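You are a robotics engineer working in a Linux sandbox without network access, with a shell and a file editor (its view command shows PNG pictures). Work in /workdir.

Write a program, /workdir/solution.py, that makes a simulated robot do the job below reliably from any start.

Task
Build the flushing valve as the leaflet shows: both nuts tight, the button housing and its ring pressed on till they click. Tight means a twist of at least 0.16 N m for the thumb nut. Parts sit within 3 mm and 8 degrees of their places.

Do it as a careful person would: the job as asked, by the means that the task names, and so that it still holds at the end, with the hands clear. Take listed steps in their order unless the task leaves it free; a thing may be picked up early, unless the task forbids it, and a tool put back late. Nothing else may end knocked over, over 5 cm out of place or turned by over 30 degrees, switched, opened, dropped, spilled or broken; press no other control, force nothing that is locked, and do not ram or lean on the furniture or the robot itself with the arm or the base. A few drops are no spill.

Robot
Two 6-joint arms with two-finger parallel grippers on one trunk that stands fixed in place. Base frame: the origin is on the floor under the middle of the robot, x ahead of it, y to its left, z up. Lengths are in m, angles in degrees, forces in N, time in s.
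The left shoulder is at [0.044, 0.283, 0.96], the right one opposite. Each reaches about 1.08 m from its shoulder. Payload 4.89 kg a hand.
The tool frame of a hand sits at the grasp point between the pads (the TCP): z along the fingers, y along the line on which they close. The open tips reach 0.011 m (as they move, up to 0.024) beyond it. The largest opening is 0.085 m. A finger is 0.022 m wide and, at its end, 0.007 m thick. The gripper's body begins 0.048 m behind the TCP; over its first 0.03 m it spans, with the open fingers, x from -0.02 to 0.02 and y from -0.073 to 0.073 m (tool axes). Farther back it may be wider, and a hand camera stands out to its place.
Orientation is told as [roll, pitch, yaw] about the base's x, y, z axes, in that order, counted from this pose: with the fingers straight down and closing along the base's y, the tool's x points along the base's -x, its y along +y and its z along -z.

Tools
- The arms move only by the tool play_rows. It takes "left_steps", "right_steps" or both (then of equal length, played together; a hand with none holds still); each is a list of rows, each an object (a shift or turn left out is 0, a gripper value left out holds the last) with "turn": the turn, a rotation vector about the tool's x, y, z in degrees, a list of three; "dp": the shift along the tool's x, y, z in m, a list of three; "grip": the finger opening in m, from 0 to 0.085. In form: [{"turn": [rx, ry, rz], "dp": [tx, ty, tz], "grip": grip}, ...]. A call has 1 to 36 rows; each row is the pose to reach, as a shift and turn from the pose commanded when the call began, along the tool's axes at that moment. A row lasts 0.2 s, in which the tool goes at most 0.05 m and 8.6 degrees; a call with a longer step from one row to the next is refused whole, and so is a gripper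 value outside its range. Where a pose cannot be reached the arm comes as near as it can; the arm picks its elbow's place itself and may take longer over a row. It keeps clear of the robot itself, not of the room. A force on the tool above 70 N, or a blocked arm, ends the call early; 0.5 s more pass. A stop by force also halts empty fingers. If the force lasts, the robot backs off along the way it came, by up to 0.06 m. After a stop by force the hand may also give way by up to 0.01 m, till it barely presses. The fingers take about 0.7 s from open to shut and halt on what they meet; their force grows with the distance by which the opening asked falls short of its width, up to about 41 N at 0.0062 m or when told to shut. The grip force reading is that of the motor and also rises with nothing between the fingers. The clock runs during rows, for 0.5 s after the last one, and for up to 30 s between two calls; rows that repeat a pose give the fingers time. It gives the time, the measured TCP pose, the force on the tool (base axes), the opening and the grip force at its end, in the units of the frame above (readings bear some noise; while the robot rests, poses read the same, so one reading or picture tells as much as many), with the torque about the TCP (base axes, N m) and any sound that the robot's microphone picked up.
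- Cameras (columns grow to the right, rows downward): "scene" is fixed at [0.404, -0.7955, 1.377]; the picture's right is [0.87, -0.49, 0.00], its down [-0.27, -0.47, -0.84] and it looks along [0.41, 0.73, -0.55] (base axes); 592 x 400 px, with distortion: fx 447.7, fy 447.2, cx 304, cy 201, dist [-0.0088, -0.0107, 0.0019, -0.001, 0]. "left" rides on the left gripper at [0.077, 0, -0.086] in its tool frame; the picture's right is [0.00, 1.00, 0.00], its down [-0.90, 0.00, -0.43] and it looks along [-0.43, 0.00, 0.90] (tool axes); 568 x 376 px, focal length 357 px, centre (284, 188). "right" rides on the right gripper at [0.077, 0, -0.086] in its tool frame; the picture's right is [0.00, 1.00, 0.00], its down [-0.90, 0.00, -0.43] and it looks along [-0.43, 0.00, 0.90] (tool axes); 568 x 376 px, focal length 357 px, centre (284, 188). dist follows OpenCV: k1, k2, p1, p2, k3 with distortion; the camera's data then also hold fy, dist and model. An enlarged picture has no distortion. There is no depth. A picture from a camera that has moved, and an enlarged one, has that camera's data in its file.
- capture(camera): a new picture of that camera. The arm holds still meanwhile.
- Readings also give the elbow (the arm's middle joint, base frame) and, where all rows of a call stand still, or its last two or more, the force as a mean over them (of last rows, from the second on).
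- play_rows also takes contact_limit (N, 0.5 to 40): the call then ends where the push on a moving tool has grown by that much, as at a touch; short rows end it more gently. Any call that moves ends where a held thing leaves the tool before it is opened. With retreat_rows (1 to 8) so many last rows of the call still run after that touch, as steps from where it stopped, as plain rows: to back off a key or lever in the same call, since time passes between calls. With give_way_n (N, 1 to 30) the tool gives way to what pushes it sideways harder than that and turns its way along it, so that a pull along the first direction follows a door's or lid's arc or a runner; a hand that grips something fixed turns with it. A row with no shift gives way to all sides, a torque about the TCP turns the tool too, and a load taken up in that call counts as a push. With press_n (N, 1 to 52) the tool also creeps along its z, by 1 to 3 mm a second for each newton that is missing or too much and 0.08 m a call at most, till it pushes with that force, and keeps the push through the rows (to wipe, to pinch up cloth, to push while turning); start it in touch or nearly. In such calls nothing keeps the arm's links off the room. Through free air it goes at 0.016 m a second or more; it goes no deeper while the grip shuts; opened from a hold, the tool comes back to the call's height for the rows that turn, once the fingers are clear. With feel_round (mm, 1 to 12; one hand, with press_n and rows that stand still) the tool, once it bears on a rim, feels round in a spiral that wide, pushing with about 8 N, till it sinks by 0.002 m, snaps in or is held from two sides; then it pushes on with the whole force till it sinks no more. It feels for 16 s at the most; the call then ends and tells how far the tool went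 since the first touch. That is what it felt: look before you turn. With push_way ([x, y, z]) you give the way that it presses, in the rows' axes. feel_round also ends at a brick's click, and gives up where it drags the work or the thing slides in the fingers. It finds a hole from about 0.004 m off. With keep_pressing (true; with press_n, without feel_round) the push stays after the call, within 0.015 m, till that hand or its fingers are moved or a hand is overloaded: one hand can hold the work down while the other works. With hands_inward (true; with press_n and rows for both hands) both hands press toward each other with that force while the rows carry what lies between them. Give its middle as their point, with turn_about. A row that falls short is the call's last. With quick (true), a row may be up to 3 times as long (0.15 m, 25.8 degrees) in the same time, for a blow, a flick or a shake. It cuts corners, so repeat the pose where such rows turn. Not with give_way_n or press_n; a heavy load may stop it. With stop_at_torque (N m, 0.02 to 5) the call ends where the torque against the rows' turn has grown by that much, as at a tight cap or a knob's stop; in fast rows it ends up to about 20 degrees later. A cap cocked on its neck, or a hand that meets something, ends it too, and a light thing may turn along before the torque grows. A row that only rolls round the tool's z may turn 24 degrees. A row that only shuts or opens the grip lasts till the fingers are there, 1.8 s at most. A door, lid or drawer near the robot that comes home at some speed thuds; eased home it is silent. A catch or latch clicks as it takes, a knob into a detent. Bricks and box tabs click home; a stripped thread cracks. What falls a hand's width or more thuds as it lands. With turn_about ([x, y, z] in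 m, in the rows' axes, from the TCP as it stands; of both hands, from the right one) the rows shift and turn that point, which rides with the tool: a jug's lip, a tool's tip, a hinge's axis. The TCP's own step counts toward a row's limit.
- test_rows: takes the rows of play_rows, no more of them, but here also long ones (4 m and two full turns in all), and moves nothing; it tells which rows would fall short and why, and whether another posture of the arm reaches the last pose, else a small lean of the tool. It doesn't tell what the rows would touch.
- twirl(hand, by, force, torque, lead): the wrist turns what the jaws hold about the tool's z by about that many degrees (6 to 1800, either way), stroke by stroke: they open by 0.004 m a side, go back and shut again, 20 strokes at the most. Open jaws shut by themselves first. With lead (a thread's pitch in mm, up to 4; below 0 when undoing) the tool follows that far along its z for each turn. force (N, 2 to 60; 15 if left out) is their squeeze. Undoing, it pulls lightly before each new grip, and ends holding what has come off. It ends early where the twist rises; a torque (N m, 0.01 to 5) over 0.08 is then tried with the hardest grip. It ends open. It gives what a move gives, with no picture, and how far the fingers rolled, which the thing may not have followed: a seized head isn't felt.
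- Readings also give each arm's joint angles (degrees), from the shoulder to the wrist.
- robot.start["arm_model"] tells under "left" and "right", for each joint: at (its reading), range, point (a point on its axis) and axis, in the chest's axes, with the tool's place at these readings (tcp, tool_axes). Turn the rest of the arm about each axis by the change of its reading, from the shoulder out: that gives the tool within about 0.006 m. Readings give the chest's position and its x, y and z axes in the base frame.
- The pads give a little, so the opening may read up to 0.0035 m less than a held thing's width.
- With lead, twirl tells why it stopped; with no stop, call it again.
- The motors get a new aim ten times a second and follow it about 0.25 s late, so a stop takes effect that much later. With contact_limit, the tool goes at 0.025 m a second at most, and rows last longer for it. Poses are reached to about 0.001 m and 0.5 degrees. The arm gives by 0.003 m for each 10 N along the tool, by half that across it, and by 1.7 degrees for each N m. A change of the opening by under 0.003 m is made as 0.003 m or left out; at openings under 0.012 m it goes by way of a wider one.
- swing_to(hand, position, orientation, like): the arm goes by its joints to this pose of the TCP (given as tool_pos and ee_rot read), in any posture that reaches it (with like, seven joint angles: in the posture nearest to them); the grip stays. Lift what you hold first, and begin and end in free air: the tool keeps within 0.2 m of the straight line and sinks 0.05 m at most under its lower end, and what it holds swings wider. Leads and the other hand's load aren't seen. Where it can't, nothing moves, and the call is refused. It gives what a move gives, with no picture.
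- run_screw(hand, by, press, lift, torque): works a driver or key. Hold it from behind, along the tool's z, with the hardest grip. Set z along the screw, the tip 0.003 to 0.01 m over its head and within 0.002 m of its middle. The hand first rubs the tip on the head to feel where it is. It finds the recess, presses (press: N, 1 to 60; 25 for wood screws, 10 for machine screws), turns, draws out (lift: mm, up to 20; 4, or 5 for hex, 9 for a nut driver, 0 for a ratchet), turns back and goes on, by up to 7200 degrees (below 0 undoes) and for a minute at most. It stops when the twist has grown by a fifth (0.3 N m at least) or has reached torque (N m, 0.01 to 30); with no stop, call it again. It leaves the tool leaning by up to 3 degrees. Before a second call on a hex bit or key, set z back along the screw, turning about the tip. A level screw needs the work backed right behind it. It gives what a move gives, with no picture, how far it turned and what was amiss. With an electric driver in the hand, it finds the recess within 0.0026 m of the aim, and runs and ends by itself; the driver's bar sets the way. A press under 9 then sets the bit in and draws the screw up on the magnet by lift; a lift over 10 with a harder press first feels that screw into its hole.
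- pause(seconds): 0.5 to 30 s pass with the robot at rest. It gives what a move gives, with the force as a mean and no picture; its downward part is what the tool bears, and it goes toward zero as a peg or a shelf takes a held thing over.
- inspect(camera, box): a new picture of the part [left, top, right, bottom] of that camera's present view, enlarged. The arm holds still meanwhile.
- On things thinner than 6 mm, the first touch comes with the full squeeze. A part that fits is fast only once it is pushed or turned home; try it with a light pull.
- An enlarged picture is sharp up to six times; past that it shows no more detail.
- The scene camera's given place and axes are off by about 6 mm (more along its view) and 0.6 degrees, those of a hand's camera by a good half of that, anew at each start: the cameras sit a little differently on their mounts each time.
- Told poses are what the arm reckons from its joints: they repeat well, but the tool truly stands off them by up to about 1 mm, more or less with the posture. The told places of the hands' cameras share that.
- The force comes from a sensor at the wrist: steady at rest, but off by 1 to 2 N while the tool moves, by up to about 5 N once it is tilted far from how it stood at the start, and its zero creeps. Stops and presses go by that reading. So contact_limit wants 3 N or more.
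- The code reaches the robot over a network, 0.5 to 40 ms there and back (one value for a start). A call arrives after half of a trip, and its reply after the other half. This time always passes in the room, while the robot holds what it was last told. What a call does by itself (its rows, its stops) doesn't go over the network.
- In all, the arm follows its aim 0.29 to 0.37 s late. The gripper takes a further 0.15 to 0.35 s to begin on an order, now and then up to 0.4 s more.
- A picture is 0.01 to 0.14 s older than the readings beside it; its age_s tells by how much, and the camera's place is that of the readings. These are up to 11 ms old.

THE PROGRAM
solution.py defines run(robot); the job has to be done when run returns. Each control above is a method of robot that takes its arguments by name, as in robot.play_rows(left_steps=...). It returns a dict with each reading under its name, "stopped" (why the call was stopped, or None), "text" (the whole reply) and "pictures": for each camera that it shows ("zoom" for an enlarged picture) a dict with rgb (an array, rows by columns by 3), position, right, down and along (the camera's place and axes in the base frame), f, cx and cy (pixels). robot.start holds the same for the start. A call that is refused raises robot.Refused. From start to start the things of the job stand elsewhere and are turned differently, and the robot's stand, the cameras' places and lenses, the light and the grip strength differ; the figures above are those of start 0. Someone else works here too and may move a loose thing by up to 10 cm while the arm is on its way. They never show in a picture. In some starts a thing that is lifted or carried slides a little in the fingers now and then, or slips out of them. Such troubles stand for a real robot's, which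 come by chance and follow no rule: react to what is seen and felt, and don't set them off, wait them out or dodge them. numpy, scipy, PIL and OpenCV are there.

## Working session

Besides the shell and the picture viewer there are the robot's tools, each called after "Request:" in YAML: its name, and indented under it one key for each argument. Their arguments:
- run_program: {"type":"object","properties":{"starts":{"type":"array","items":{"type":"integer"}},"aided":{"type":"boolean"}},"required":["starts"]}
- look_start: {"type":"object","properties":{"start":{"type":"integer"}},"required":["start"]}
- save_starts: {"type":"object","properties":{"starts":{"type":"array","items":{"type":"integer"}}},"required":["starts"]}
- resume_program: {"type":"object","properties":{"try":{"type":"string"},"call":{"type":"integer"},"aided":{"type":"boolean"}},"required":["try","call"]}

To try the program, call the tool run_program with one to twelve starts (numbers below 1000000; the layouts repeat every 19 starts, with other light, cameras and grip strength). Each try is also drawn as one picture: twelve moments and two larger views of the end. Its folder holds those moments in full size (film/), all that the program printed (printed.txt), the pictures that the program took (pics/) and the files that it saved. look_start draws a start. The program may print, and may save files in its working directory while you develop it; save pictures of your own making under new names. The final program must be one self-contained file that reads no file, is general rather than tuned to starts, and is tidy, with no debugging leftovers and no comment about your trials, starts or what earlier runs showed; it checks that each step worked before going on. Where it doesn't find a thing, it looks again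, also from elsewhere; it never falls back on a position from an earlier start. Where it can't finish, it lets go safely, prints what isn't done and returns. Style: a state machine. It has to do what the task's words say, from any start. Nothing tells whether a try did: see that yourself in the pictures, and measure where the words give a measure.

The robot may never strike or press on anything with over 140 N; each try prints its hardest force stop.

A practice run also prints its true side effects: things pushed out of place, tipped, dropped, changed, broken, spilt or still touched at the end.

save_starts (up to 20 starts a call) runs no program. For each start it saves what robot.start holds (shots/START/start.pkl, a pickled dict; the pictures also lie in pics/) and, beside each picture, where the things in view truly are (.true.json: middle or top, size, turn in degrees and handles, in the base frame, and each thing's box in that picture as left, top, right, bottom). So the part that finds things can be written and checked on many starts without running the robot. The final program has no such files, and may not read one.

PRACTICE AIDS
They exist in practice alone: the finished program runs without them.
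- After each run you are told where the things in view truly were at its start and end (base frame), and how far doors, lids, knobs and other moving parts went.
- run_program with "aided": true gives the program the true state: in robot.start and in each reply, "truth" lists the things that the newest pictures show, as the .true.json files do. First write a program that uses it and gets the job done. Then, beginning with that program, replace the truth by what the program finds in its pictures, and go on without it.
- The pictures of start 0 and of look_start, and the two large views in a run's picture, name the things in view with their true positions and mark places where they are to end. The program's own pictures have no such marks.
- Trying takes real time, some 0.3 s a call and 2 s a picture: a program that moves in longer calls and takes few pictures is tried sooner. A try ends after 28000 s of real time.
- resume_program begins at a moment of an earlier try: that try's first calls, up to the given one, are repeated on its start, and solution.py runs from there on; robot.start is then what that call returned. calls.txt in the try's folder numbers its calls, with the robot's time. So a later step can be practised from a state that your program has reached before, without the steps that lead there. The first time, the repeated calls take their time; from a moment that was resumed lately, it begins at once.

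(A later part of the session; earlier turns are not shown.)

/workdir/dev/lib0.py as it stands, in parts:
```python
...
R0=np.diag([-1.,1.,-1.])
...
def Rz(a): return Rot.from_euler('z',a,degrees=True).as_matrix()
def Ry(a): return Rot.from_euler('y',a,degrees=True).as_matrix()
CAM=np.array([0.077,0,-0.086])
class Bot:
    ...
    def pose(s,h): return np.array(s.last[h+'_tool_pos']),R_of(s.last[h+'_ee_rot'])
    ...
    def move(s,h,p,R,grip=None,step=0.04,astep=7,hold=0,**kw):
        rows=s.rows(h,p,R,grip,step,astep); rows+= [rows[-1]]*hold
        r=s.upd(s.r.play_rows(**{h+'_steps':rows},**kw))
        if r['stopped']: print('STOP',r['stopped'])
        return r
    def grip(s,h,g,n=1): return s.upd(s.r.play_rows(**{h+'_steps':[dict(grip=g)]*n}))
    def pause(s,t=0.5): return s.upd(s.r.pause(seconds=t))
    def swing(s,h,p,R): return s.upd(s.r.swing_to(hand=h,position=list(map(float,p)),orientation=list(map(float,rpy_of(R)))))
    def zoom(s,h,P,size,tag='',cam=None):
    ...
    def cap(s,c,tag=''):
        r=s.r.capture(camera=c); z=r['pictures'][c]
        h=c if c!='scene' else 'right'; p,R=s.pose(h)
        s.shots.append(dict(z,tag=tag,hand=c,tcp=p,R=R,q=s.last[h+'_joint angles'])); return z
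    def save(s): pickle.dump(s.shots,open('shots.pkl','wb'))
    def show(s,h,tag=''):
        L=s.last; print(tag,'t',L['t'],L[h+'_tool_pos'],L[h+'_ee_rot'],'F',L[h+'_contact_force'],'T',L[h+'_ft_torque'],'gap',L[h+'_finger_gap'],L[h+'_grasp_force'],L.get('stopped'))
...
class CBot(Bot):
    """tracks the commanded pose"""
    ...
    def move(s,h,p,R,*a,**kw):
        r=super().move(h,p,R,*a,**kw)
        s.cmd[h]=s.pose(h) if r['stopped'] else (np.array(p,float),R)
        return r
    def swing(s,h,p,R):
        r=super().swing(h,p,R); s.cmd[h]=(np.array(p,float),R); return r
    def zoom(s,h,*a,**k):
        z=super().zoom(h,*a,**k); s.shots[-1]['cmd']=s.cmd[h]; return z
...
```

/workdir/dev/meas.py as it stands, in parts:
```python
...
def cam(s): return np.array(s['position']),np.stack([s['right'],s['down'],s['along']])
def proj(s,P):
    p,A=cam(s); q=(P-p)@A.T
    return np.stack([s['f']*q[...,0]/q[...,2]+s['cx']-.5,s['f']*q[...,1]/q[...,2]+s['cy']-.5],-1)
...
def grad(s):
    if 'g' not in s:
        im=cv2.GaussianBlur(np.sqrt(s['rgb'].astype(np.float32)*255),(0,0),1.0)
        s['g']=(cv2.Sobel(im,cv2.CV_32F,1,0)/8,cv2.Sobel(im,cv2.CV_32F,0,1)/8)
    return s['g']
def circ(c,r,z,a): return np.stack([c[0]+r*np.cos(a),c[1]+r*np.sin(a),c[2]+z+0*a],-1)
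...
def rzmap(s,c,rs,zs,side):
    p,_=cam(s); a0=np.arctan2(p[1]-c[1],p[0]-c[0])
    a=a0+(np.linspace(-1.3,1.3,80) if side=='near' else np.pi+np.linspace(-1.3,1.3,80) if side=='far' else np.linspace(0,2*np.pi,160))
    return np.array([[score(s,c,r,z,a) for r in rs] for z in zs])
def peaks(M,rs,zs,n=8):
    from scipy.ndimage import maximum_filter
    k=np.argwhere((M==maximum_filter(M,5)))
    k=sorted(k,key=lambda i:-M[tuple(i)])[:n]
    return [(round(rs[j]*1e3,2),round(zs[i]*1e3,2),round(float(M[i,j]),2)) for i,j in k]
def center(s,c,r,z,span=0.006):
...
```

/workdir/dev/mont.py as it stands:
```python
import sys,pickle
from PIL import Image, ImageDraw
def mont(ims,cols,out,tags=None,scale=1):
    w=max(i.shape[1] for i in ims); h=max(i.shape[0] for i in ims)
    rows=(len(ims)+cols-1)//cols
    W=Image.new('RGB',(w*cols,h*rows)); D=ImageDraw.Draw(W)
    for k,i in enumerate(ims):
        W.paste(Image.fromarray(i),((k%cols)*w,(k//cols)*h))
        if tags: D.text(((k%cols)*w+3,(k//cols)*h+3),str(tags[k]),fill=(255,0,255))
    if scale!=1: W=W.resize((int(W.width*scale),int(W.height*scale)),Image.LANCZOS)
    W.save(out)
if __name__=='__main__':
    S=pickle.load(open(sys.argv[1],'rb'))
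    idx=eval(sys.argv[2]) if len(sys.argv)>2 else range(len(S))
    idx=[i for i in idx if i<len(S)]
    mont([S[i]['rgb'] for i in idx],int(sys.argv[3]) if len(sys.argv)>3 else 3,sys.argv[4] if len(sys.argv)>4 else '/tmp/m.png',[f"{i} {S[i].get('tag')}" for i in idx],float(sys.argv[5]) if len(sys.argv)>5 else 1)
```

```bash
cd /workdir; cat runs/006_start6/printed.txt
```

```text
(0, 0, 0.15) [-0.2 -0.1 -0.4] [0. 0. 0.] | [-0.2 -0.1 -0.5] [0. 0. 0.] | [-0.2 -0.1 -0.5] [0. 0. 0.] | cam [ 0.8  0.2 -0.3]
(0, 0, 0.06) [-0.4 -0.4  0. ] [0. 0. 0.] | [-0.4 -0.3  0.3] [0. 0. 0.] | [-0.5 -0.3  0.3] [0. 0. 0.] | cam [ 0.8  0.  -0.9]
(0, 0, 0.15) [-0.4 -0.2  0.4] [0. 0. 0.] | [-0.4 -0.2  0.1] [0. 0. 0.] | [-0.4 -0.2  0.1] [0. 0. 0.] | cam [ 0.9  0.1 -0.6]
(60, 0, 0.15) [-0.3 -0.2  0.3] [0.05 0.09 0.3 ] | [-0.3 -0.2  0.3] [0.05 0.09 0.  ] | [-0.3 -0.2  0.3] [0.05 0.09 0.  ] | cam [ 0.2  0.6 -0.9]
(120, 0, 0.15) [-0.2 -0.2  0.5] [-0.05  0.09  0.  ] | [-0.2 -0.2  0.5] [-0.05  0.09 -0.1 ] | [-0.2 -0.2  0.5] [-0.05  0.09 -0.1 ] | cam [-0.7  0.6 -1.1]
(120, 0, 0.06) [ 0.  -0.4 -0.2] [-0.1   0.17 -0.1 ] | [ 0.  -0.3  0.1] [-0.05  0.09 -0.1 ] | [ 0.  -0.3  0.1] [-0.05  0.09 -0.1 ] | cam [-0.5  0.4 -0.5]
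(60, 0, 0.06) [ 0.  -0.3  0.1] [0.05 0.09 0.1 ] | [ 0.  -0.3  0.1] [0.05 0.09 0.1 ] | [ 0.  -0.3  0.1] [0.05 0.09 0.1 ] | cam [-0.   0.1 -0.6]
(0, 0, 0.06) [ 0.  -0.3  0.1] [0. 0. 0.] | [ 0.  -0.3  0.1] [0.  0.  0.2] | [ 0.  -0.3  0.1] [0.  0.  0.2] | cam [ 0.3  0.  -0.5]
(-60, 0, 0.06) [ 0.  -0.3  0.1] [-0.05  0.09 -0.  ] | [ 0.  -0.3  0.1] [-0.05  0.09  0.1 ] | [ 0.  -0.3  0.1] [-0.05  0.09  0.1 ] | cam [ 0.1 -0.3 -0.8]
(-120, 0, 0.06) [ 0.  -0.3  0.2] [ 0.01  0.22 -0.  ] | [ 0.  -0.3  0.2] [0.01 0.22 0.1 ] | [ 0.  -0.3  0.2] [0.01 0.22 0.1 ] | cam [-0.2 -0.4 -0.7]
(-120, 0, 0.15) [ 0.2 -0.1 -0.1] [-0.04  0.14  0.2 ] | [ 0.2 -0.1 -0.1] [0.01 0.22 0.1 ] | [ 0.2 -0.1 -0.1] [0.01 0.22 0.1 ] | cam [-0.1 -0.5 -0.4]
(-60, 0, 0.15) [ 0.1 -0.1  0. ] [-0.14  0.04  0.3 ] | [ 0.1 -0.1 -0.1] [-0.14  0.04  0.1 ] | [ 0.1 -0.1  0. ] [-0.14  0.04  0.1 ] | cam [ 0.  -0.6 -0.6]
(0, 0, 0.15) [ 0.  -0.1  0. ] [-0.1 -0.1 -0.1] | [ 0.  -0.1  0. ] [-0.1 -0.1 -0.3] | [ 0.  -0.1  0. ] [-0.1 -0.1 -0.3] | cam [ 0.8  0.6 -0.5]
(0, -20, 0.12) [-0.5  0.4 -0.1] [ 0.19 -0.1   0.07] | [-0.3  0.3 -0.2] [ 0.19 -0.    0.07] | [-0.2  0.3 -0.2] [ 0.19 -0.    0.07] | cam [ 0.4  0.  -0.6]
(0, 20, 0.12) [ 0.3 -0.4  0. ] [0.  0.3 0. ] | [ 0.2 -0.3  0. ] [0.  0.2 0. ] | [ 0.2 -0.3  0. ] [-0.09  0.2   0.03] | cam [-0.1  0.2 -0.4]
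(90, 20, 0.12) [0.2 0.2 0.3] [ 0.    0.19 -0.17] | [0.3 0.2 0. ] [ 0.    0.19 -0.17] | [0.3 0.1 0. ] [ 0.    0.19 -0.17] | cam [-0.2 -0.1 -0.7]
(-90, 20, 0.12) [0.  0.1 0.5] [-0.1 -0.   0.2] | [ 0.   0.2 -0.4] [-0.1 -0.   0.2] | [ 0.   0.2 -0.3] [-0.1 -0.   0.2] | cam [ 0.4 -0.7 -0. ]
(0, 0, 0.12) [0.1 0.6 0. ] [0.  0.  0.3] | [ 0.1  0.5 -0.1] [0.  0.  0.1] | [ 0.1  0.5 -0.1] [0.  0.  0.1] | cam [ 0.3  0.3 -0.6]
(0, 0, 0.12) [-0.6  0.7 -0.2] [0.  0.  0.1] | [-0.6  0.6 -0.1] [0.  0.  0.1] | [-0.6  0.6 -0.1] [0.  0.  0.1] | cam [ 0.9  0.8 -0.4]
(0, 0, 0.12) [0.  0.5 0.2] [-0.1  0.1  0.1] | [0.  0.8 0. ] [0.  0.  0.1] | [0.  0.8 0. ] [0.  0.  0.1] | cam [ 0.5  0.9 -0.6]
(0, 0, 0.25) [ 0.4 -0.1 -0.1] [0.  0.  0.1] | [ 0.4 -0.1 -0.1] [0.  0.  0.1] | [ 0.4 -0.1 -0.1] [0.  0.  0.1] | cam [ 0.2 -0.1 -0.4]
(0, 0, 0.06) [-0.6 -0.4  0.9] [0.  0.  0.1] | [-0.5 -0.4  0.6] [0.  0.  0.1] | [-0.5 -0.4  0.6] [0.  0.  0.1] | cam [ 0.9 -0.3 -1.1]
```

```bash
mkdir -p /workdir/src; cd /workdir
cat > dev/core0.py <<'E'
import numpy as np, cv2
from scipy.spatial.transform import Rotation
MM=1e-3
def rot(v): return Rotation.from_rotvec(v).as_matrix()
class Shot:
    def __init__(s,pic,eye=None,axes=None):
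        s.rgb=pic['rgb']; s.f=pic['f']; s.c=np.array([pic['cx']-.5,pic['cy']-.5])
        s.eye=np.array(pic['position']) if eye is None else eye
        s.axes=np.stack([pic['right'],pic['down'],pic['along']]) if axes is None else axes
        s.img=cv2.GaussianBlur(np.sqrt(s.rgb.astype(np.float32)*255),(0,0),1.0)
    def project(s,P):
        q=(P-s.eye)@s.axes.T
        return s.f*q[...,:2]/q[...,2:]+s.c
E
cat > dev/m2.py <<'E'
exec(open('dev/meas.py').read()); exec(open('dev/lib0.py').read())
np.set_printoptions(precision=2,suppress=True,linewidth=150)
S=pickle.load(open('runs/006_start6/shots.pkl','rb'))
# edge points of the hub hole / hub top / disc top
obs=[]
for s in S:
    c=center(s,np.array([0.697,0.353,0.74]),[0.0065,0.013],[0.014,0.014],0.005)
    gx,gy=grad(s); E=[]
    a=np.linspace(0,2*np.pi,120,endpoint=False)
    for r,z in ((0.0065,0.014),(0.013,0.014),(0.028,0.004)):
        U=proj(s,circ(c,r,z,a)); T=proj(s,circ(c,r,z,a+1e-3))-U; T/=np.linalg.norm(T,axis=1)[:,None]; N=np.stack([T[:,1],-T[:,0]],1)
        k=np.arange(-6,6.01,0.25); m=(U[:,None]+N[:,None]*k[None,:,None]).astype(np.float32)
        X=cv2.remap(gx,m[...,0],m[...,1],cv2.INTER_CUBIC);Y=cv2.remap(gy,m[...,0],m[...,1],cv2.INTER_CUBIC)
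        g=np.linalg.norm(X*N[:,0,None,None]+Y*N[:,1,None,None],axis=2); j=g.argmax(1); ok=(g.max(1)>5)&(j>0)&(j<len(k)-1)
        E.append((a[ok],(U+N*k[j][:,None])[ok],N[ok]))
    obs.append(E)
a_=np.radians(25.5); NOM=np.stack([[0,1,0],[-np.cos(a_),0,-np.sin(a_)],[-np.sin(a_),0,np.cos(a_)]])
def solve(src,freef=False):
    def cams(x,s):
        if src=='cam': p,A=cam(s)
        else:
            t,R=(s['tcp'],s['R']) if src=='tool' else s['cmd']
            p=t+R@CAM; A=NOM@R.T
        A2=Rot.from_rotvec(x[3:6],degrees=True).as_matrix()@A
        p2=p+A.T@NOM@x[:3]*1e-3
        return dict(s,position=p2,right=A2[0],down=A2[1],along=A2[2],f=s['f']*(1+x[13]/100*freef))
    def res(x,sel=None,d=0):
        out=[]
        for i,(s,E) in enumerate(zip(S,obs)):
            if sel is not None and i!=sel: continue
            s2=cams(x,s); c=np.array([0.697,0.353,0.74])+x[6:9]*1e-3+d
            D=np.linalg.norm(c-s2['position'])/s['f']*1e3
            for (a,U,N),(r,z) in zip(E,((6.5+x[9],14),(13+x[10],14),(28+x[11],4+x[12]))):
                out.append(((proj(s2,circ(c,r/1e3,z/1e3,a))-U)*N).sum(1)*D)
        return np.concatenate(out)
    R=least_squares(res,np.zeros(14),loss='soft_l1',f_scale=0.2)
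    per=np.array([least_squares(lambda d:res(R.x,i,np.array([d[0],d[1],0])*1e-3),np.zeros(2),loss='soft_l1',f_scale=0.1).x for i in range(len(S))])
    print(src,freef,R.x,'rms xy',per.std(0)); return per
for src in('cmd','tool','cam'):
    per=solve(src); solve(src,True)
    print(per.T)
E
python3 dev/m2.py
```

```text
cmd False [-0.01  0.65 -0.18  0.23  0.09  0.46 -0.31  0.13 -0.29  0.02  0.01  0.22 -0.67  0.  ] rms xy [0.24 0.3 ]
cmd True [ 0.31  0.67 -1.58  0.13  0.09  0.45 -0.3   0.13 -0.24  0.01 -0.02  0.15 -0.71  0.91] rms xy [0.23 0.29]
[[ 0.37  0.16  0.23  0.13  0.24 -0.26 -0.25 -0.37 -0.29 -0.13  0.33  0.13 -0.24  0.45  0.1   0.06 -0.1  -0.14  0.39 -0.06 -0.21 -0.04]
 [ 0.02  0.23  0.26  0.08  0.06  0.04 -0.03 -0.    0.12  0.09 -0.17  0.3   0.23 -0.46  0.25 -0.14 -0.25 -0.58 -0.51 -0.82  0.05  0.15]]
tool False [-0.42  1.1  -0.3   0.11  0.24  0.32 -0.52 -0.02 -0.13  0.02  0.    0.19 -0.69  0.  ] rms xy [0.11 0.12]
tool True [-0.65  1.1   0.42  0.14  0.24  0.32 -0.52 -0.02 -0.15  0.02  0.01  0.21 -0.68 -0.4 ] rms xy [0.12 0.12]
[[ 0.06  0.04 -0.07 -0.1   0.13 -0.15 -0.1  -0.1  -0.13 -0.18  0.17  0.18  0.08  0.17  0.06  0.18 -0.09 -0.01 -0.09  0.11  0.03 -0.  ]
 [-0.03  0.09  0.1   0.06 -0.03 -0.1  -0.08 -0.14 -0.11 -0.14  0.14  0.09 -0.08  0.32 -0.16  0.04  0.01  0.06  0.08  0.13 -0.14 -0.09]]
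cam False [-0.15  1.06  0.66  0.22  0.19  0.37 -1.46  0.36  0.09  0.   -0.04  0.1  -0.61  0.  ] rms xy [0.13 0.15]
cam True [ 0.26  1.06 -0.61  0.17  0.19  0.37 -1.46  0.36  0.13 -0.   -0.04  0.07 -0.63  0.71] rms xy [0.12 0.14]
[[-0.14 -0.02 -0.25  0.11 -0.06  0.07  0.16 -0.17  0.14  0.11  0.    0.1  -0.11  0.24  0.07  0.05  0.17  0.03 -0.09  0.11 -0.13 -0.16]
 [ 0.04 -0.05  0.12  0.14  0.22  0.02 -0.16 -0.01 -0.09 -0.06  0.07 -0.53 -0.09 -0.02  0.17 -0.   -0.09 -0.1   0.06  0.14 -0.03 -0.09]]
```

```bash
cd /workdir
cat > dev/e4.py <<'E'
def tipz(g): return 0.011+np.sqrt(.0575**2-(g/2-.0054)**2)-.0439
def Rx(a): return Rot.from_euler('x',a,degrees=True).as_matrix()
def run(robot):
    b=CBot(robot)
    T={t['name']:t for t in robot.start['truth']}
    for name,h,w,tip in (('overflow pipe','right',0.029,0.085),('button housing','right',0.049,0.021),('button ring','right',0.056,0.003),('thumb nut','right',0.025,0.006),('valve seal','left',0.026,0.0055),('large float','left',0.054,0.015)):
        o='left' if h=='right' else 'right'; sg=1 if h=='right' else -1
        c=np.array(T[name]['centre']); c[2]=0.74+tip+tipz(w)
        b.swing(o,[0.5,0.45*sg,1.1],R0)
        b.swing(h,c+[0,0,0.15],R0); b.grip(h,min(0.085,w+0.02))
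        b.move(h,c+[0,0,0.02],R0); b.move(h,c,R0,contact_limit=8); b.grip(h,0.0); b.pause(); b.show(h,name)
        b.move(h,c+[0,0,0.15],R0); b.pause(); b.show(h,name); b.cap(h,name)
        Rh=Rx(75*sg)@R0; P=np.array([0.55,-0.08*sg,1.1])
        b.swing(h,P,Rh)
        bottom=P+Rh[:,2]*(tip+tipz(w))
        for tl in (95,60):
            Ro=Rx(-tl*sg)@R0
            d=Ro@np.array([-np.sin(np.radians(20)),0,np.cos(np.radians(20))])
            try: b.swing(o,bottom-d*0.25-Ro@CAM,Ro)
            except robot.Refused as e: print(e); continue
            b.pause(1); b.zoom(o,bottom,0.07,name); b.shots[-1]['held']=(b.pose(h),tip+tipz(w))
        b.swing(o,[0.5,0.45*sg,1.1],R0)
        b.swing(h,c+[0,0,0.15],R0); b.move(h,c+[0,0,0.01],R0); b.move(h,c,R0,contact_limit=8); b.grip(h,min(0.085,w+0.02)); b.move(h,c+[0,0,0.15],R0)
    b.swing('left',[0.5,0.45,1.1],R0)
    c=np.array(T['flushing valve base']['centre']); h='right'
    for yaw,tilt in ((70,-20),(-20,0)):
        R=Rz(yaw)@Ry(tilt)@R0; d=R@np.array([-np.sin(np.radians(20)),0,np.cos(np.radians(20))])
        b.swing(h,c-d*0.33-R@CAM,R); b.pause(1)
        u=Rz(T['flushing valve base']['yaw'])[:,0]
        b.zoom(h,[c[0],c[1],0.77],0.15,'base'); b.zoom(h,[c[0],c[1],0.81],0.04,'pin')
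        for sg in(1,-1): b.zoom(h,np.array([c[0],c[1],0.888])+u*0.044*sg,0.04,'stud')
    b.save()
E
cat dev/lib0.py dev/e4.py > solution.py
```

```text
(no output)
```

Request:
run_program:
  starts: [6]
  aided: true

```text
start 6: the program ran to its end; ended at 214 s after 151 calls; force stops 1, the hardest at 70 N; side effects: none; picture: runs/007_start6/film.png
truly, at the start (base frame, m): flushing valve base middle [0.83, -0.088, 0.819], turned 6.0 degrees; valve seal middle [0.697, 0.353, 0.747], turned -159.0 degrees; overflow pipe middle [0.689, -0.013, 0.796], turned -118.0 degrees; large float middle [0.754, 0.191, 0.757], turned -133.0 degrees; small float middle [0.72, 0.078, 0.75], turned -116.0 degrees; valve bridge middle [0.937, -0.335, 0.745], turned -38.0 degrees; large button middle [0.98, 0.041, 0.752], turned 136.0 degrees; small button middle [0.698, -0.114, 0.752], turned -83.0 degrees; thumb nut middle [0.841, 0.138, 0.748], turned -74.0 degrees; thumb nut middle [0.862, -0.228, 0.748], turned 119.0 degrees; button housing middle [0.766, -0.38, 0.758], turned -113.0 degrees; button ring middle [0.699, -0.217, 0.747], turned 90.0 degrees
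truly, at the end (base frame, m): flushing valve base middle [0.83, -0.088, 0.819], turned 6.0 degrees; valve seal middle [0.696, 0.353, 0.747], turned -164.0 degrees; overflow pipe middle [0.688, -0.013, 0.796], turned -118.0 degrees; large float middle [0.723, 0.207, 0.757], turned -95.0 degrees; small float middle [0.72, 0.078, 0.75], turned -116.0 degrees; valve bridge middle [0.937, -0.335, 0.745], turned -38.0 degrees; large button middle [0.98, 0.041, 0.752], turned 136.0 degrees; small button middle [0.698, -0.114, 0.752], turned -83.0 degrees; thumb nut middle [0.841, 0.138, 0.748], turned -74.0 degrees; thumb nut middle [0.834, -0.178, 0.748], turned 118.0 degrees; button housing middle [0.766, -0.38, 0.758], turned -113.0 degrees; button ring middle [0.699, -0.217, 0.747], turned 99.0 degrees
overflow pipe t 11.2 [0.689, -0.0129, 0.8488] [0.0, 0.0, 0.0] F [-0.1, -0.1, 0.5] T [0.03, -0.01, 0.01] gap 0.0301 60.1 None
overflow pipe t 13.8 [0.6886, -0.0131, 0.9994] [0.0, 0.0, 0.0] F [0.0, 0.2, -0.9] T [-0.03, 0.0, -0.02] gap 0.0301 59.7 None
button housing t 45.0 [0.7661, -0.3801, 0.7825] [0.1, -0.1, 0.1] F [0.0, -0.4, 0.4] T [0.04, 0.0, 0.01] gap 0.0486 59.1 None
button housing t 47.5 [0.7661, -0.38, 0.9322] [0.1, -0.1, 0.1] F [-0.1, 0.1, -0.8] T [-0.02, 0.0, -0.01] gap 0.0486 59.5 None
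button ring t 78.7 [0.699, -0.2174, 0.7632] [0.0, 0.1, -0.1] F [-0.4, -0.1, 0.6] T [0.01, -0.05, 0.01] gap 0.056 59.0 None
button ring t 81.1 [0.6986, -0.2173, 0.9126] [0.0, 0.1, -0.1] F [-0.1, 0.2, -0.5] T [-0.02, -0.01, -0.01] gap 0.056 58.4 None
thumb nut t 112.0 [0.8622, -0.2278, 0.7701] [0.2, 0.1, 0.1] F [-0.4, 0.0, 0.1] T [0.0, -0.05, 0.0] gap 0.0 48.1 None
thumb nut t 114.6 [0.8622, -0.2281, 0.9199] [0.2, 0.1, 0.1] F [-0.5, 0.3, -0.5] T [-0.05, -0.07, 0.01] gap 0.0 47.7 None
valve seal t 146.6 [0.6973, 0.353, 0.7698] [0.1, 0.2, -0.1] F [1.0, 1.0, 1.1] T [-0.08, 0.14, 0.03] gap 0.0221 59.8 None
valve seal t 149.1 [0.6969, 0.3527, 0.9191] [0.1, 0.0, -0.1] F [0.9, 0.0, -1.3] T [-0.01, 0.13, 0.01] gap 0.0218 59.7 None
large float t 181.0 [0.7535, 0.1909, 0.7756] [0.0, 0.1, 0.1] F [0.7, 1.3, -0.2] T [-0.19, 0.12, 0.02] gap 0.0525 58.7 None
large float t 183.4 [0.7538, 0.1909, 0.9256] [0.0, 0.2, 0.1] F [0.3, 1.0, -0.2] T [-0.14, 0.05, 0.01] gap 0.0 46.3 None
STOP stopped in row 4 (left hand): the force on the tool passed its limit at 70 N (the readings are from after the stop); the commanded pose is now the measured one
STOP stopped in row 1 (left hand): the force on the tool changed by as much as was asked; the commanded pose now lies on the row's line, as far along as the tool got
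```

```bash
cd /workdir; python3 dev/mont.py runs/007_start6/shots.pkl 'range(18)' 3 /tmp/a.png 0.8;  python3 dev/mont.py runs/007_start6/shots.pkl 'range(18,26)' 4 /tmp/b.png 0.8
```

```text
(no output)
```

View /tmp/a.png

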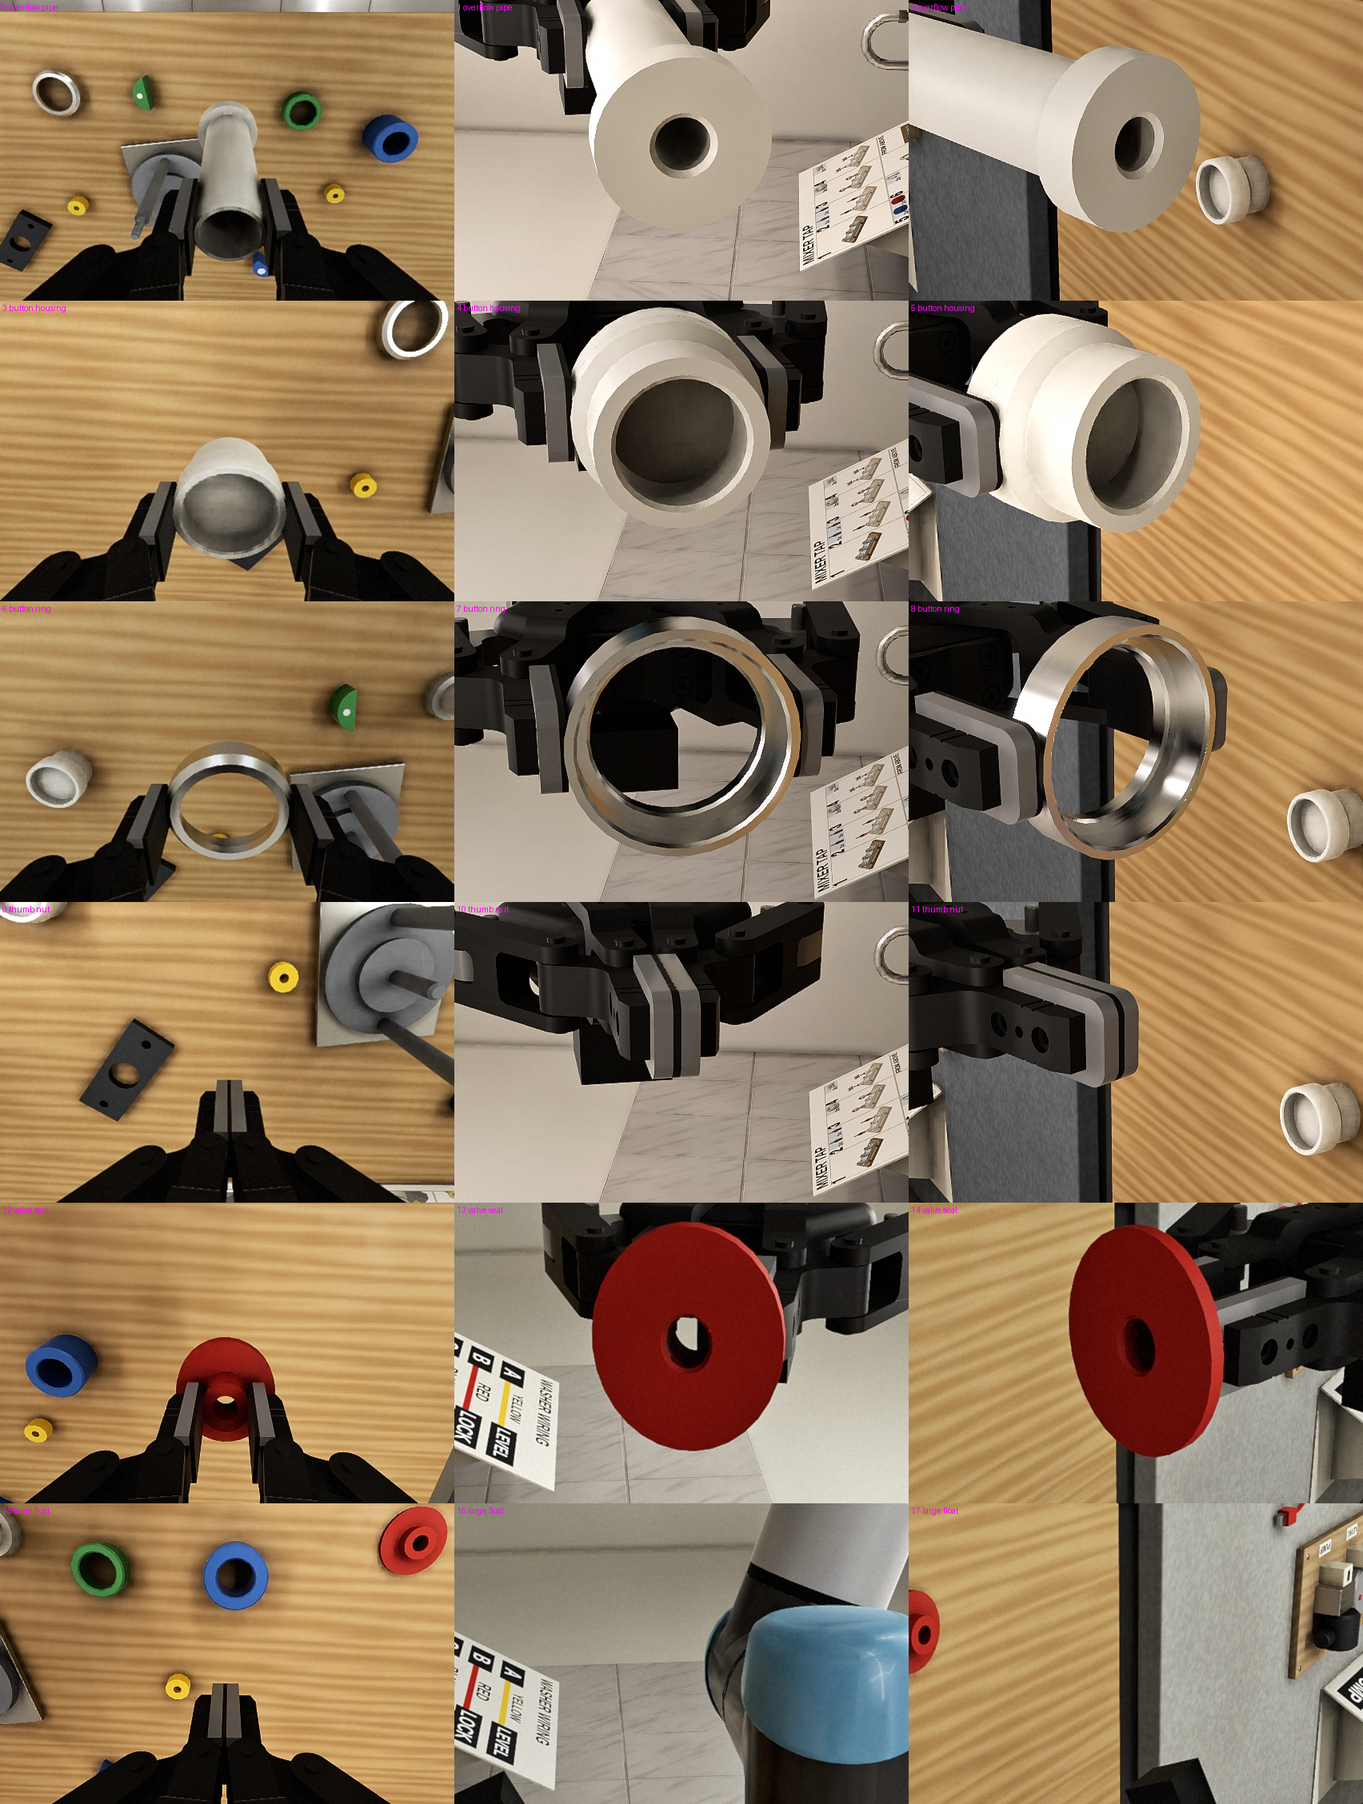

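View /tmp/b.png

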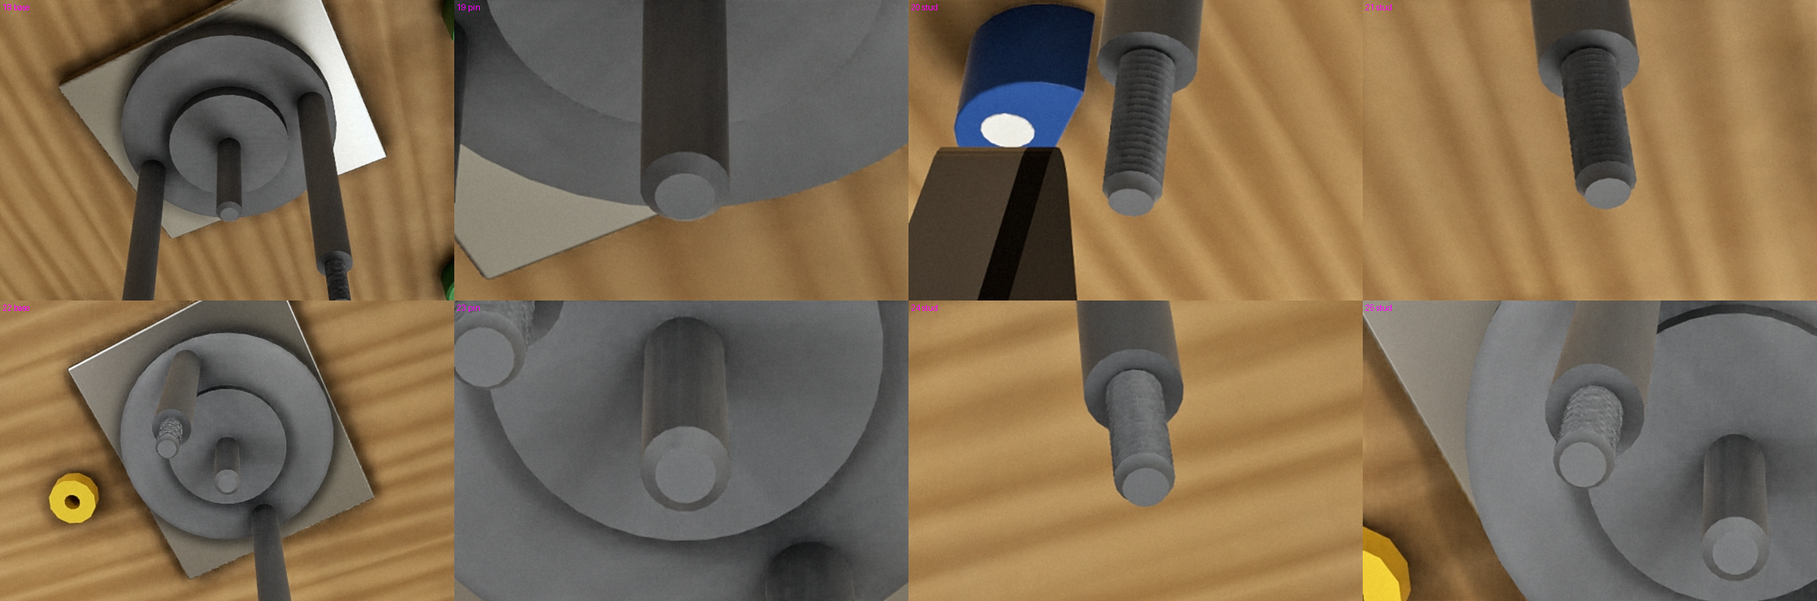

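```bash
cd /workdir; ls dev src runs; grep -n "" runs/007_start6/calls.txt | sed -n 108,135p | tr '\n' ';'; ls runs/007_start6/film
```

```text
dev:
core0.py
e1.py
e2.py
e3.py
e4.py
lib0.py
m1.py
m2.py
meas.py
mont.py

runs:
002_start0
003_start0
004_start6
005_start6
006_start6
007_start6

src:
108:108 160.8 s pause;109:109 160.8 s inspect;110:110 162.8 s swing_to;111:111 165.1 s swing_to;112:112 166.5 s play_rows;113:113 167.5 s play_rows;114:114 168.9 s play_rows;115:115 170.3 s play_rows;116:116 171.1 s swing_to;117:117 173.1 s swing_to;118:118 175.2 s play_rows;119:119 176.6 s play_rows;120:120 178.0 s play_rows;121:121 180.0 s play_rows;122:122 181.0 s pause;123:123 182.4 s play_rows;124:124 183.4 s pause;125:125 183.5 s capture;126:126 184.1 s swing_to;127:127 186.9 s swing_to;128:128 188.5 s pause;129:129 188.5 s inspect;130:130 191.7 s swing_to;131:131 193.2 s pause;132:132 193.3 s inspect;133:133 195.3 s swing_to;134:134 196.1 s swing_to;135:135 197.7 s play_rows;00_0s.png
01_19s.png
02_30s.png
03_47s.png
04_64s.png
05_83s.png
06_97s.png
07_117s.png
08_139s.png
09_169s.png
10_188s.png
11_214s.png
```

```bash
cd /workdir; cat > dev/m3.py <<'E'
exec(open('dev/meas.py').read()); exec(open('dev/lib0.py').read())
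np.set_printoptions(precision=2,suppress=True,linewidth=150)
S=pickle.load(open('runs/007_start6/shots.pkl','rb'))
def fl(L): return [tuple(map(float,x)) for x in L]
# undersides: re-express the camera in a frame where the held part's bottom is z=0 facing up
for i,rr in ((1,[21,6.6]),(2,[21,6.6]),(4,[20.5,15.2]),(5,[20.5,15.2]),(7,[28,20.8]),(8,[28,25.5]),(13,[28]),(14,[28])):
    s=dict(S[i]); (p,R),d=s['held']; o=p+R[:,2]*d
    s['position']=R.T@(s['position']-o)
    for k in('right','down','along'): s[k]=R.T@s[k]
    c=center(s,np.zeros(3),[rr[0]/1e3],[0],0.007)
    rs=np.arange(3,30,0.1)/1e3
    print(i,s['tag'],c*1e3,'face',[(a,c_) for a,b,c_ in fl(peaks(rzmap(s,c,rs,[0],'all'),rs,[0],5))])
    rs=np.arange(5,30,0.2)/1e3; zs=np.arange(-24,1,0.25)/1e3
    for side in('near','far'): print('    ',side,fl(peaks(rzmap(s,c,rs,zs,side),rs,zs,6)))
E
python3 dev/m3.py
```

```text
1 overflow pipe [ 2.43 -0.08  0.  ] face [(8.1, 4.37), (6.1, 3.82), (6.9, 3.8), (21.0, 2.7), (4.8, 2.6)]
     near [(6.4, -2.0, 8.08), (6.6, -1.25, 8.04), (5.0, -8.5, 4.88), (5.2, -7.75, 4.86), (8.2, 0.5, 4.48), (8.0, -0.25, 4.48)]
     far [(6.6, -1.75, 6.48), (8.2, -0.5, 4.07), (8.0, 0.25, 4.06), (8.6, -7.0, 4.06), (7.0, -6.25, 3.98), (6.0, -3.25, 3.92)]
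2 overflow pipe [ 2.23 -0.67  0.  ] face [(8.0, 4.94), (21.0, 3.76), (5.1, 2.66), (29.3, 1.54), (3.0, 1.51)]
     near [(6.6, -1.5, 8.62), (21.0, 0.0, 4.68), (21.2, -11.75, 4.15), (5.0, -16.25, 2.8), (16.0, -5.25, 2.5), (14.8, -6.5, 2.43)]
     far [(6.6, -1.5, 5.88), (6.6, -5.75, 3.79), (8.2, 0.0, 3.63), (5.0, -4.0, 3.54), (5.0, -11.75, 3.49), (21.0, 0.0, 3.04)]
4 button housing [ 5.63 -4.26  0.  ] face [(20.4, 2.21), (10.4, 2.12), (15.9, 2.09), (16.7, 1.97), (11.5, 1.87)]
     near [(29.4, -12.0, 3.48), (29.2, -15.0, 3.37), (7.0, -20.5, 3.29), (6.8, -21.25, 3.27), (7.2, -19.75, 3.27), (6.6, -22.0, 3.26)]
     far [(25.4, -17.0, 3.25), (25.6, -17.75, 3.23), (25.0, -15.75, 3.19), (22.4, -24.0, 3.12), (22.0, -22.5, 3.06), (27.0, -22.75, 2.86)]
5 button housing [2.27 0.27 0.  ] face [(16.2, 3.83), (15.2, 2.94), (20.6, 2.52), (21.6, 1.9), (17.6, 1.68)]
     near [(16.2, 0.0, 6.67), (21.2, 0.75, 4.28), (11.2, -5.25, 3.97), (5.8, -10.5, 3.91), (5.0, -11.25, 3.9), (9.4, -7.0, 3.66)]
     far [(16.4, -1.25, 4.35), (15.0, 0.0, 4.3), (17.4, 0.25, 3.1), (5.0, -20.5, 3.01), (6.4, -21.75, 2.98), (5.8, -21.25, 2.95)]
7 button ring [2.34 0.37 0.  ] face [(27.9, 5.31), (25.7, 4.44), (24.5, 3.92), (16.0, 3.17), (17.3, 3.03)]
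     near [(21.0, -11.0, 8.92), (28.0, -11.75, 7.35), (28.2, -11.0, 7.29), (28.0, 0.5, 5.34), (17.4, -23.75, 4.45), (6.6, -8.5, 4.4)]
     far [(21.2, -11.5, 7.61), (21.0, -10.75, 7.61), (20.8, -14.25, 7.32), (18.2, -4.75, 6.19), (19.4, -7.25, 6.02), (25.0, -1.0, 5.91)]
8 button ring [2.81 0.58 0.  ] face [(25.7, 4.64), (27.9, 4.55), (9.1, 2.95), (24.3, 2.75), (11.6, 2.33)]
     near [(27.8, -12.25, 5.69), (24.8, -1.0, 4.92), (25.8, 0.25, 4.85), (28.0, 0.0, 4.81), (8.4, -20.75, 4.09), (5.4, -24.0, 3.96)]
     far [(20.8, -14.75, 5.75), (20.8, -10.5, 4.84), (24.6, -0.5, 4.58), (25.8, 0.0, 4.51), (27.4, 0.5, 4.1), (22.6, -12.25, 3.87)]
13 valve seal [0.59 3.33 0.  ] face [(28.0, 3.03), (6.5, 2.41), (3.0, 2.09), (9.0, 2.03), (29.4, 1.94)]
     near [(22.8, -23.75, 5.37), (24.4, -17.75, 5.13), (24.0, -19.5, 5.13), (24.2, -18.75, 5.12), (23.8, -20.25, 5.09), (24.6, -17.0, 5.06)]
     far [(28.0, 0.25, 2.7), (6.2, -13.25, 2.68), (18.8, 0.75, 2.67), (9.2, -20.75, 2.61), (8.8, -19.75, 2.61), (6.6, -12.0, 2.6)]
14 valve seal [ 0.95 -3.51  0.  ] face [(28.0, 3.77), (3.0, 2.33), (3.8, 2.21), (5.1, 2.15), (23.0, 2.06)]
     near [(5.0, -20.75, 3.74), (7.0, -18.5, 3.54), (7.6, -17.75, 3.52), (14.6, -9.75, 3.38), (9.0, -16.25, 3.38), (18.6, -5.25, 3.33)]
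     far [(27.4, 0.5, 5.1), (8.0, 0.25, 3.27), (5.0, 0.0, 2.86), (5.0, -6.25, 2.76), (8.8, -9.75, 2.27), (10.0, -11.0, 2.16)]
```

```bash
cd /workdir
cat > dev/m4.py <<'E'
exec(open('dev/meas.py').read()); exec(open('dev/lib0.py').read())
np.set_printoptions(precision=2,suppress=True,linewidth=150)
S=pickle.load(open('runs/007_start6/shots.pkl','rb'))
def fl(L): return [tuple(map(float,x)) for x in L]
def tri(obs):
    A=np.zeros((3,3));b=np.zeros(3)
    for i,u,v in obs:
        s=S[i];p,M=cam(s); d=np.array([(u+.5-s['cx'])/s['f'],(v+.5-s['cy'])/s['f'],1])@M; d/=np.linalg.norm(d)
        Q=np.eye(3)-np.outer(d,d);A+=Q;b+=Q@p
    return np.linalg.solve(A,b)
k=1/0.8
def px(i,x,y): return (i,x*k-((i-18)%4)*568,y*k-((i-18)//4)*376)
pin=tri([px(19,684,197),px(23,684,477)]); s1=tri([px(20,1130,202),px(24,1146,487)]); s2=tri([px(21,1607,193),px(25,1583,464)])
print(pin*1e3,s1*1e3,s2*1e3,np.linalg.norm(s1-s2))
for i in(18,22):
    s=S[i]; c=center(s,np.array([pin[0],pin[1],0.74]),[0.029],[0.026],0.004)
    c=np.array([pin[0],pin[1],0.74])
    rs=np.arange(24,60,0.25)/1e3; zs=np.arange(0,35,0.5)/1e3
    for side in('near','far','all'): print(i,side,fl(peaks(rzmap(s,c,rs,zs,side),rs,zs,6)))
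for i,P in((19,pin),(23,pin),(20,s1),(24,s1),(21,s2),(25,s2)):
    s=S[i]; r=0.0042 if P is pin else 0.003
    c=center(s,P,[r],[0],0.002); rs=np.arange(2,8,0.1)/1e3; zs=np.arange(-55 if P is pin else -30,1,0.2)/1e3
    print(i,(c-P)*1e3)
    for side in('near','all'): print('   ',side,fl(peaks(rzmap(s,c,rs,zs,side),rs,zs,5)))
# rectified views of flat things
def rect(s,c,z,yaw,half,ppm):
    g=np.arange(-half,half,1/ppm)/1e3; X,Y=np.meshgrid(g,-g); R=Rz(yaw)
    P=np.stack([X,Y,0*X],-1)@R.T+[c[0],c[1],z]; U=proj(s,P).astype(np.float32)
    im=cv2.remap(s['rgb'],U[...,0],U[...,1],cv2.INTER_CUBIC); return im
S2=pickle.load(open('runs/004_start6/shots.pkl','rb'))
from mont import mont
ims=[rect(S2[12],[0.978,0.043],0.764,136,25,10),rect(S2[13],[0.696,-0.115],0.764,-83,25,10),rect(S2[10],[0.9353,-0.3356],0.75,-38,62.5,4)]
mont(ims,3,'/tmp/a.png')
E
cd dev && sed -i 's#dev/##g; s#runs/#../runs/#g' m4.py && python3 m4.py
```

```text
[830.63 -88.4  818.83] [875.45 -83.06 895.07] [786.23 -93.03 895.49] 0.08977271908010909
18 near [(29.75, 26.5, 6.25), (54.75, 16.5, 5.45), (29.75, 18.5, 4.56), (54.0, 0.0, 4.1), (54.25, 3.0, 4.09), (36.75, 31.0, 2.9)]
18 far [(54.0, 17.5, 2.68), (30.0, 26.5, 2.54), (58.0, 12.5, 2.41), (44.25, 30.0, 2.2), (41.0, 34.0, 2.12), (59.5, 14.5, 1.78)]
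18 all [(29.75, 26.5, 4.26), (54.75, 16.5, 4.19), (29.75, 18.5, 2.75), (54.75, 5.5, 2.67), (32.0, 23.0, 2.61), (59.0, 11.0, 2.47)]
22 near [(55.25, 14.5, 5.58), (55.0, 13.0, 5.56), (30.25, 25.0, 4.23), (29.75, 22.5, 4.21), (57.0, 28.5, 4.2), (29.5, 14.0, 3.26)]
22 far [(30.0, 24.5, 4.83), (55.75, 12.0, 3.55), (34.75, 11.5, 3.42), (35.5, 9.5, 3.4), (39.0, 0.5, 3.2), (50.75, 30.0, 2.67)]
22 all [(55.25, 13.5, 4.52), (30.0, 24.5, 4.25), (31.0, 21.0, 3.43), (56.0, 21.0, 3.22), (57.75, 6.5, 2.81), (30.75, 28.5, 2.72)]
19 [-0.1   0.25  0.  ]
    near [(5.7, -2.6, 3.49), (4.0, -0.2, 3.12), (2.3, -7.0, 2.8), (2.0, -7.4, 2.78), (2.3, -2.4, 2.49)]
    all [(6.0, -2.2, 3.1), (4.1, 0.0, 2.82), (2.0, -7.4, 2.15), (4.7, -4.0, 1.83), (6.0, -16.8, 1.83)]
23 [-0.7   0.37  0.  ]
    near [(5.8, -1.8, 3.8), (5.7, -52.8, 2.91), (6.9, -48.4, 2.75), (2.7, -11.4, 2.64), (3.4, -9.2, 2.6)]
    all [(5.9, -1.2, 3.14), (4.0, 0.8, 2.58), (5.4, -3.2, 2.44), (6.0, -51.8, 2.0), (6.8, -48.8, 1.81)]
20 [0.1 0.2 0. ]
    near [(3.8, -23.6, 4.92), (2.8, -0.2, 4.46), (2.6, -25.4, 4.31), (4.0, -2.2, 3.89), (2.3, -3.6, 3.77)]
    all [(3.0, -0.0, 3.76), (3.8, -23.6, 3.15), (6.9, -24.0, 3.11), (4.0, -2.2, 3.07), (2.1, -26.0, 2.92)]
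24 [-0.12 -0.05  0.  ]
    near [(4.0, -23.4, 4.47), (3.0, -0.0, 3.53), (7.1, -23.8, 3.04), (4.2, -1.8, 2.94), (7.0, -18.2, 2.69)]
    all [(6.9, -24.2, 3.46), (3.0, -0.0, 3.42), (4.0, -2.2, 3.31), (4.0, -23.4, 3.02), (5.6, -20.6, 2.25)]
21 [0.03 0.18 0.  ]
    near [(2.8, -0.2, 5.31), (3.8, -23.6, 4.09), (2.8, -25.4, 3.55), (2.0, -25.6, 3.45), (2.0, -26.2, 3.43)]
    all [(3.0, -0.0, 4.14), (7.0, -24.0, 2.93), (4.0, -2.2, 2.88), (4.1, -23.2, 2.7), (3.8, -23.6, 2.65)]
25 [-0.05 -0.03  0.  ]
    near [(4.0, -23.6, 3.9), (3.0, 0.2, 3.42), (2.9, -28.0, 3.18), (3.5, -27.6, 2.56), (3.4, -28.2, 2.55)]
    all [(3.0, -0.0, 3.75), (4.1, -23.0, 2.86), (4.0, -23.6, 2.85), (4.1, -3.0, 2.52), (6.9, -24.4, 2.36)]
```

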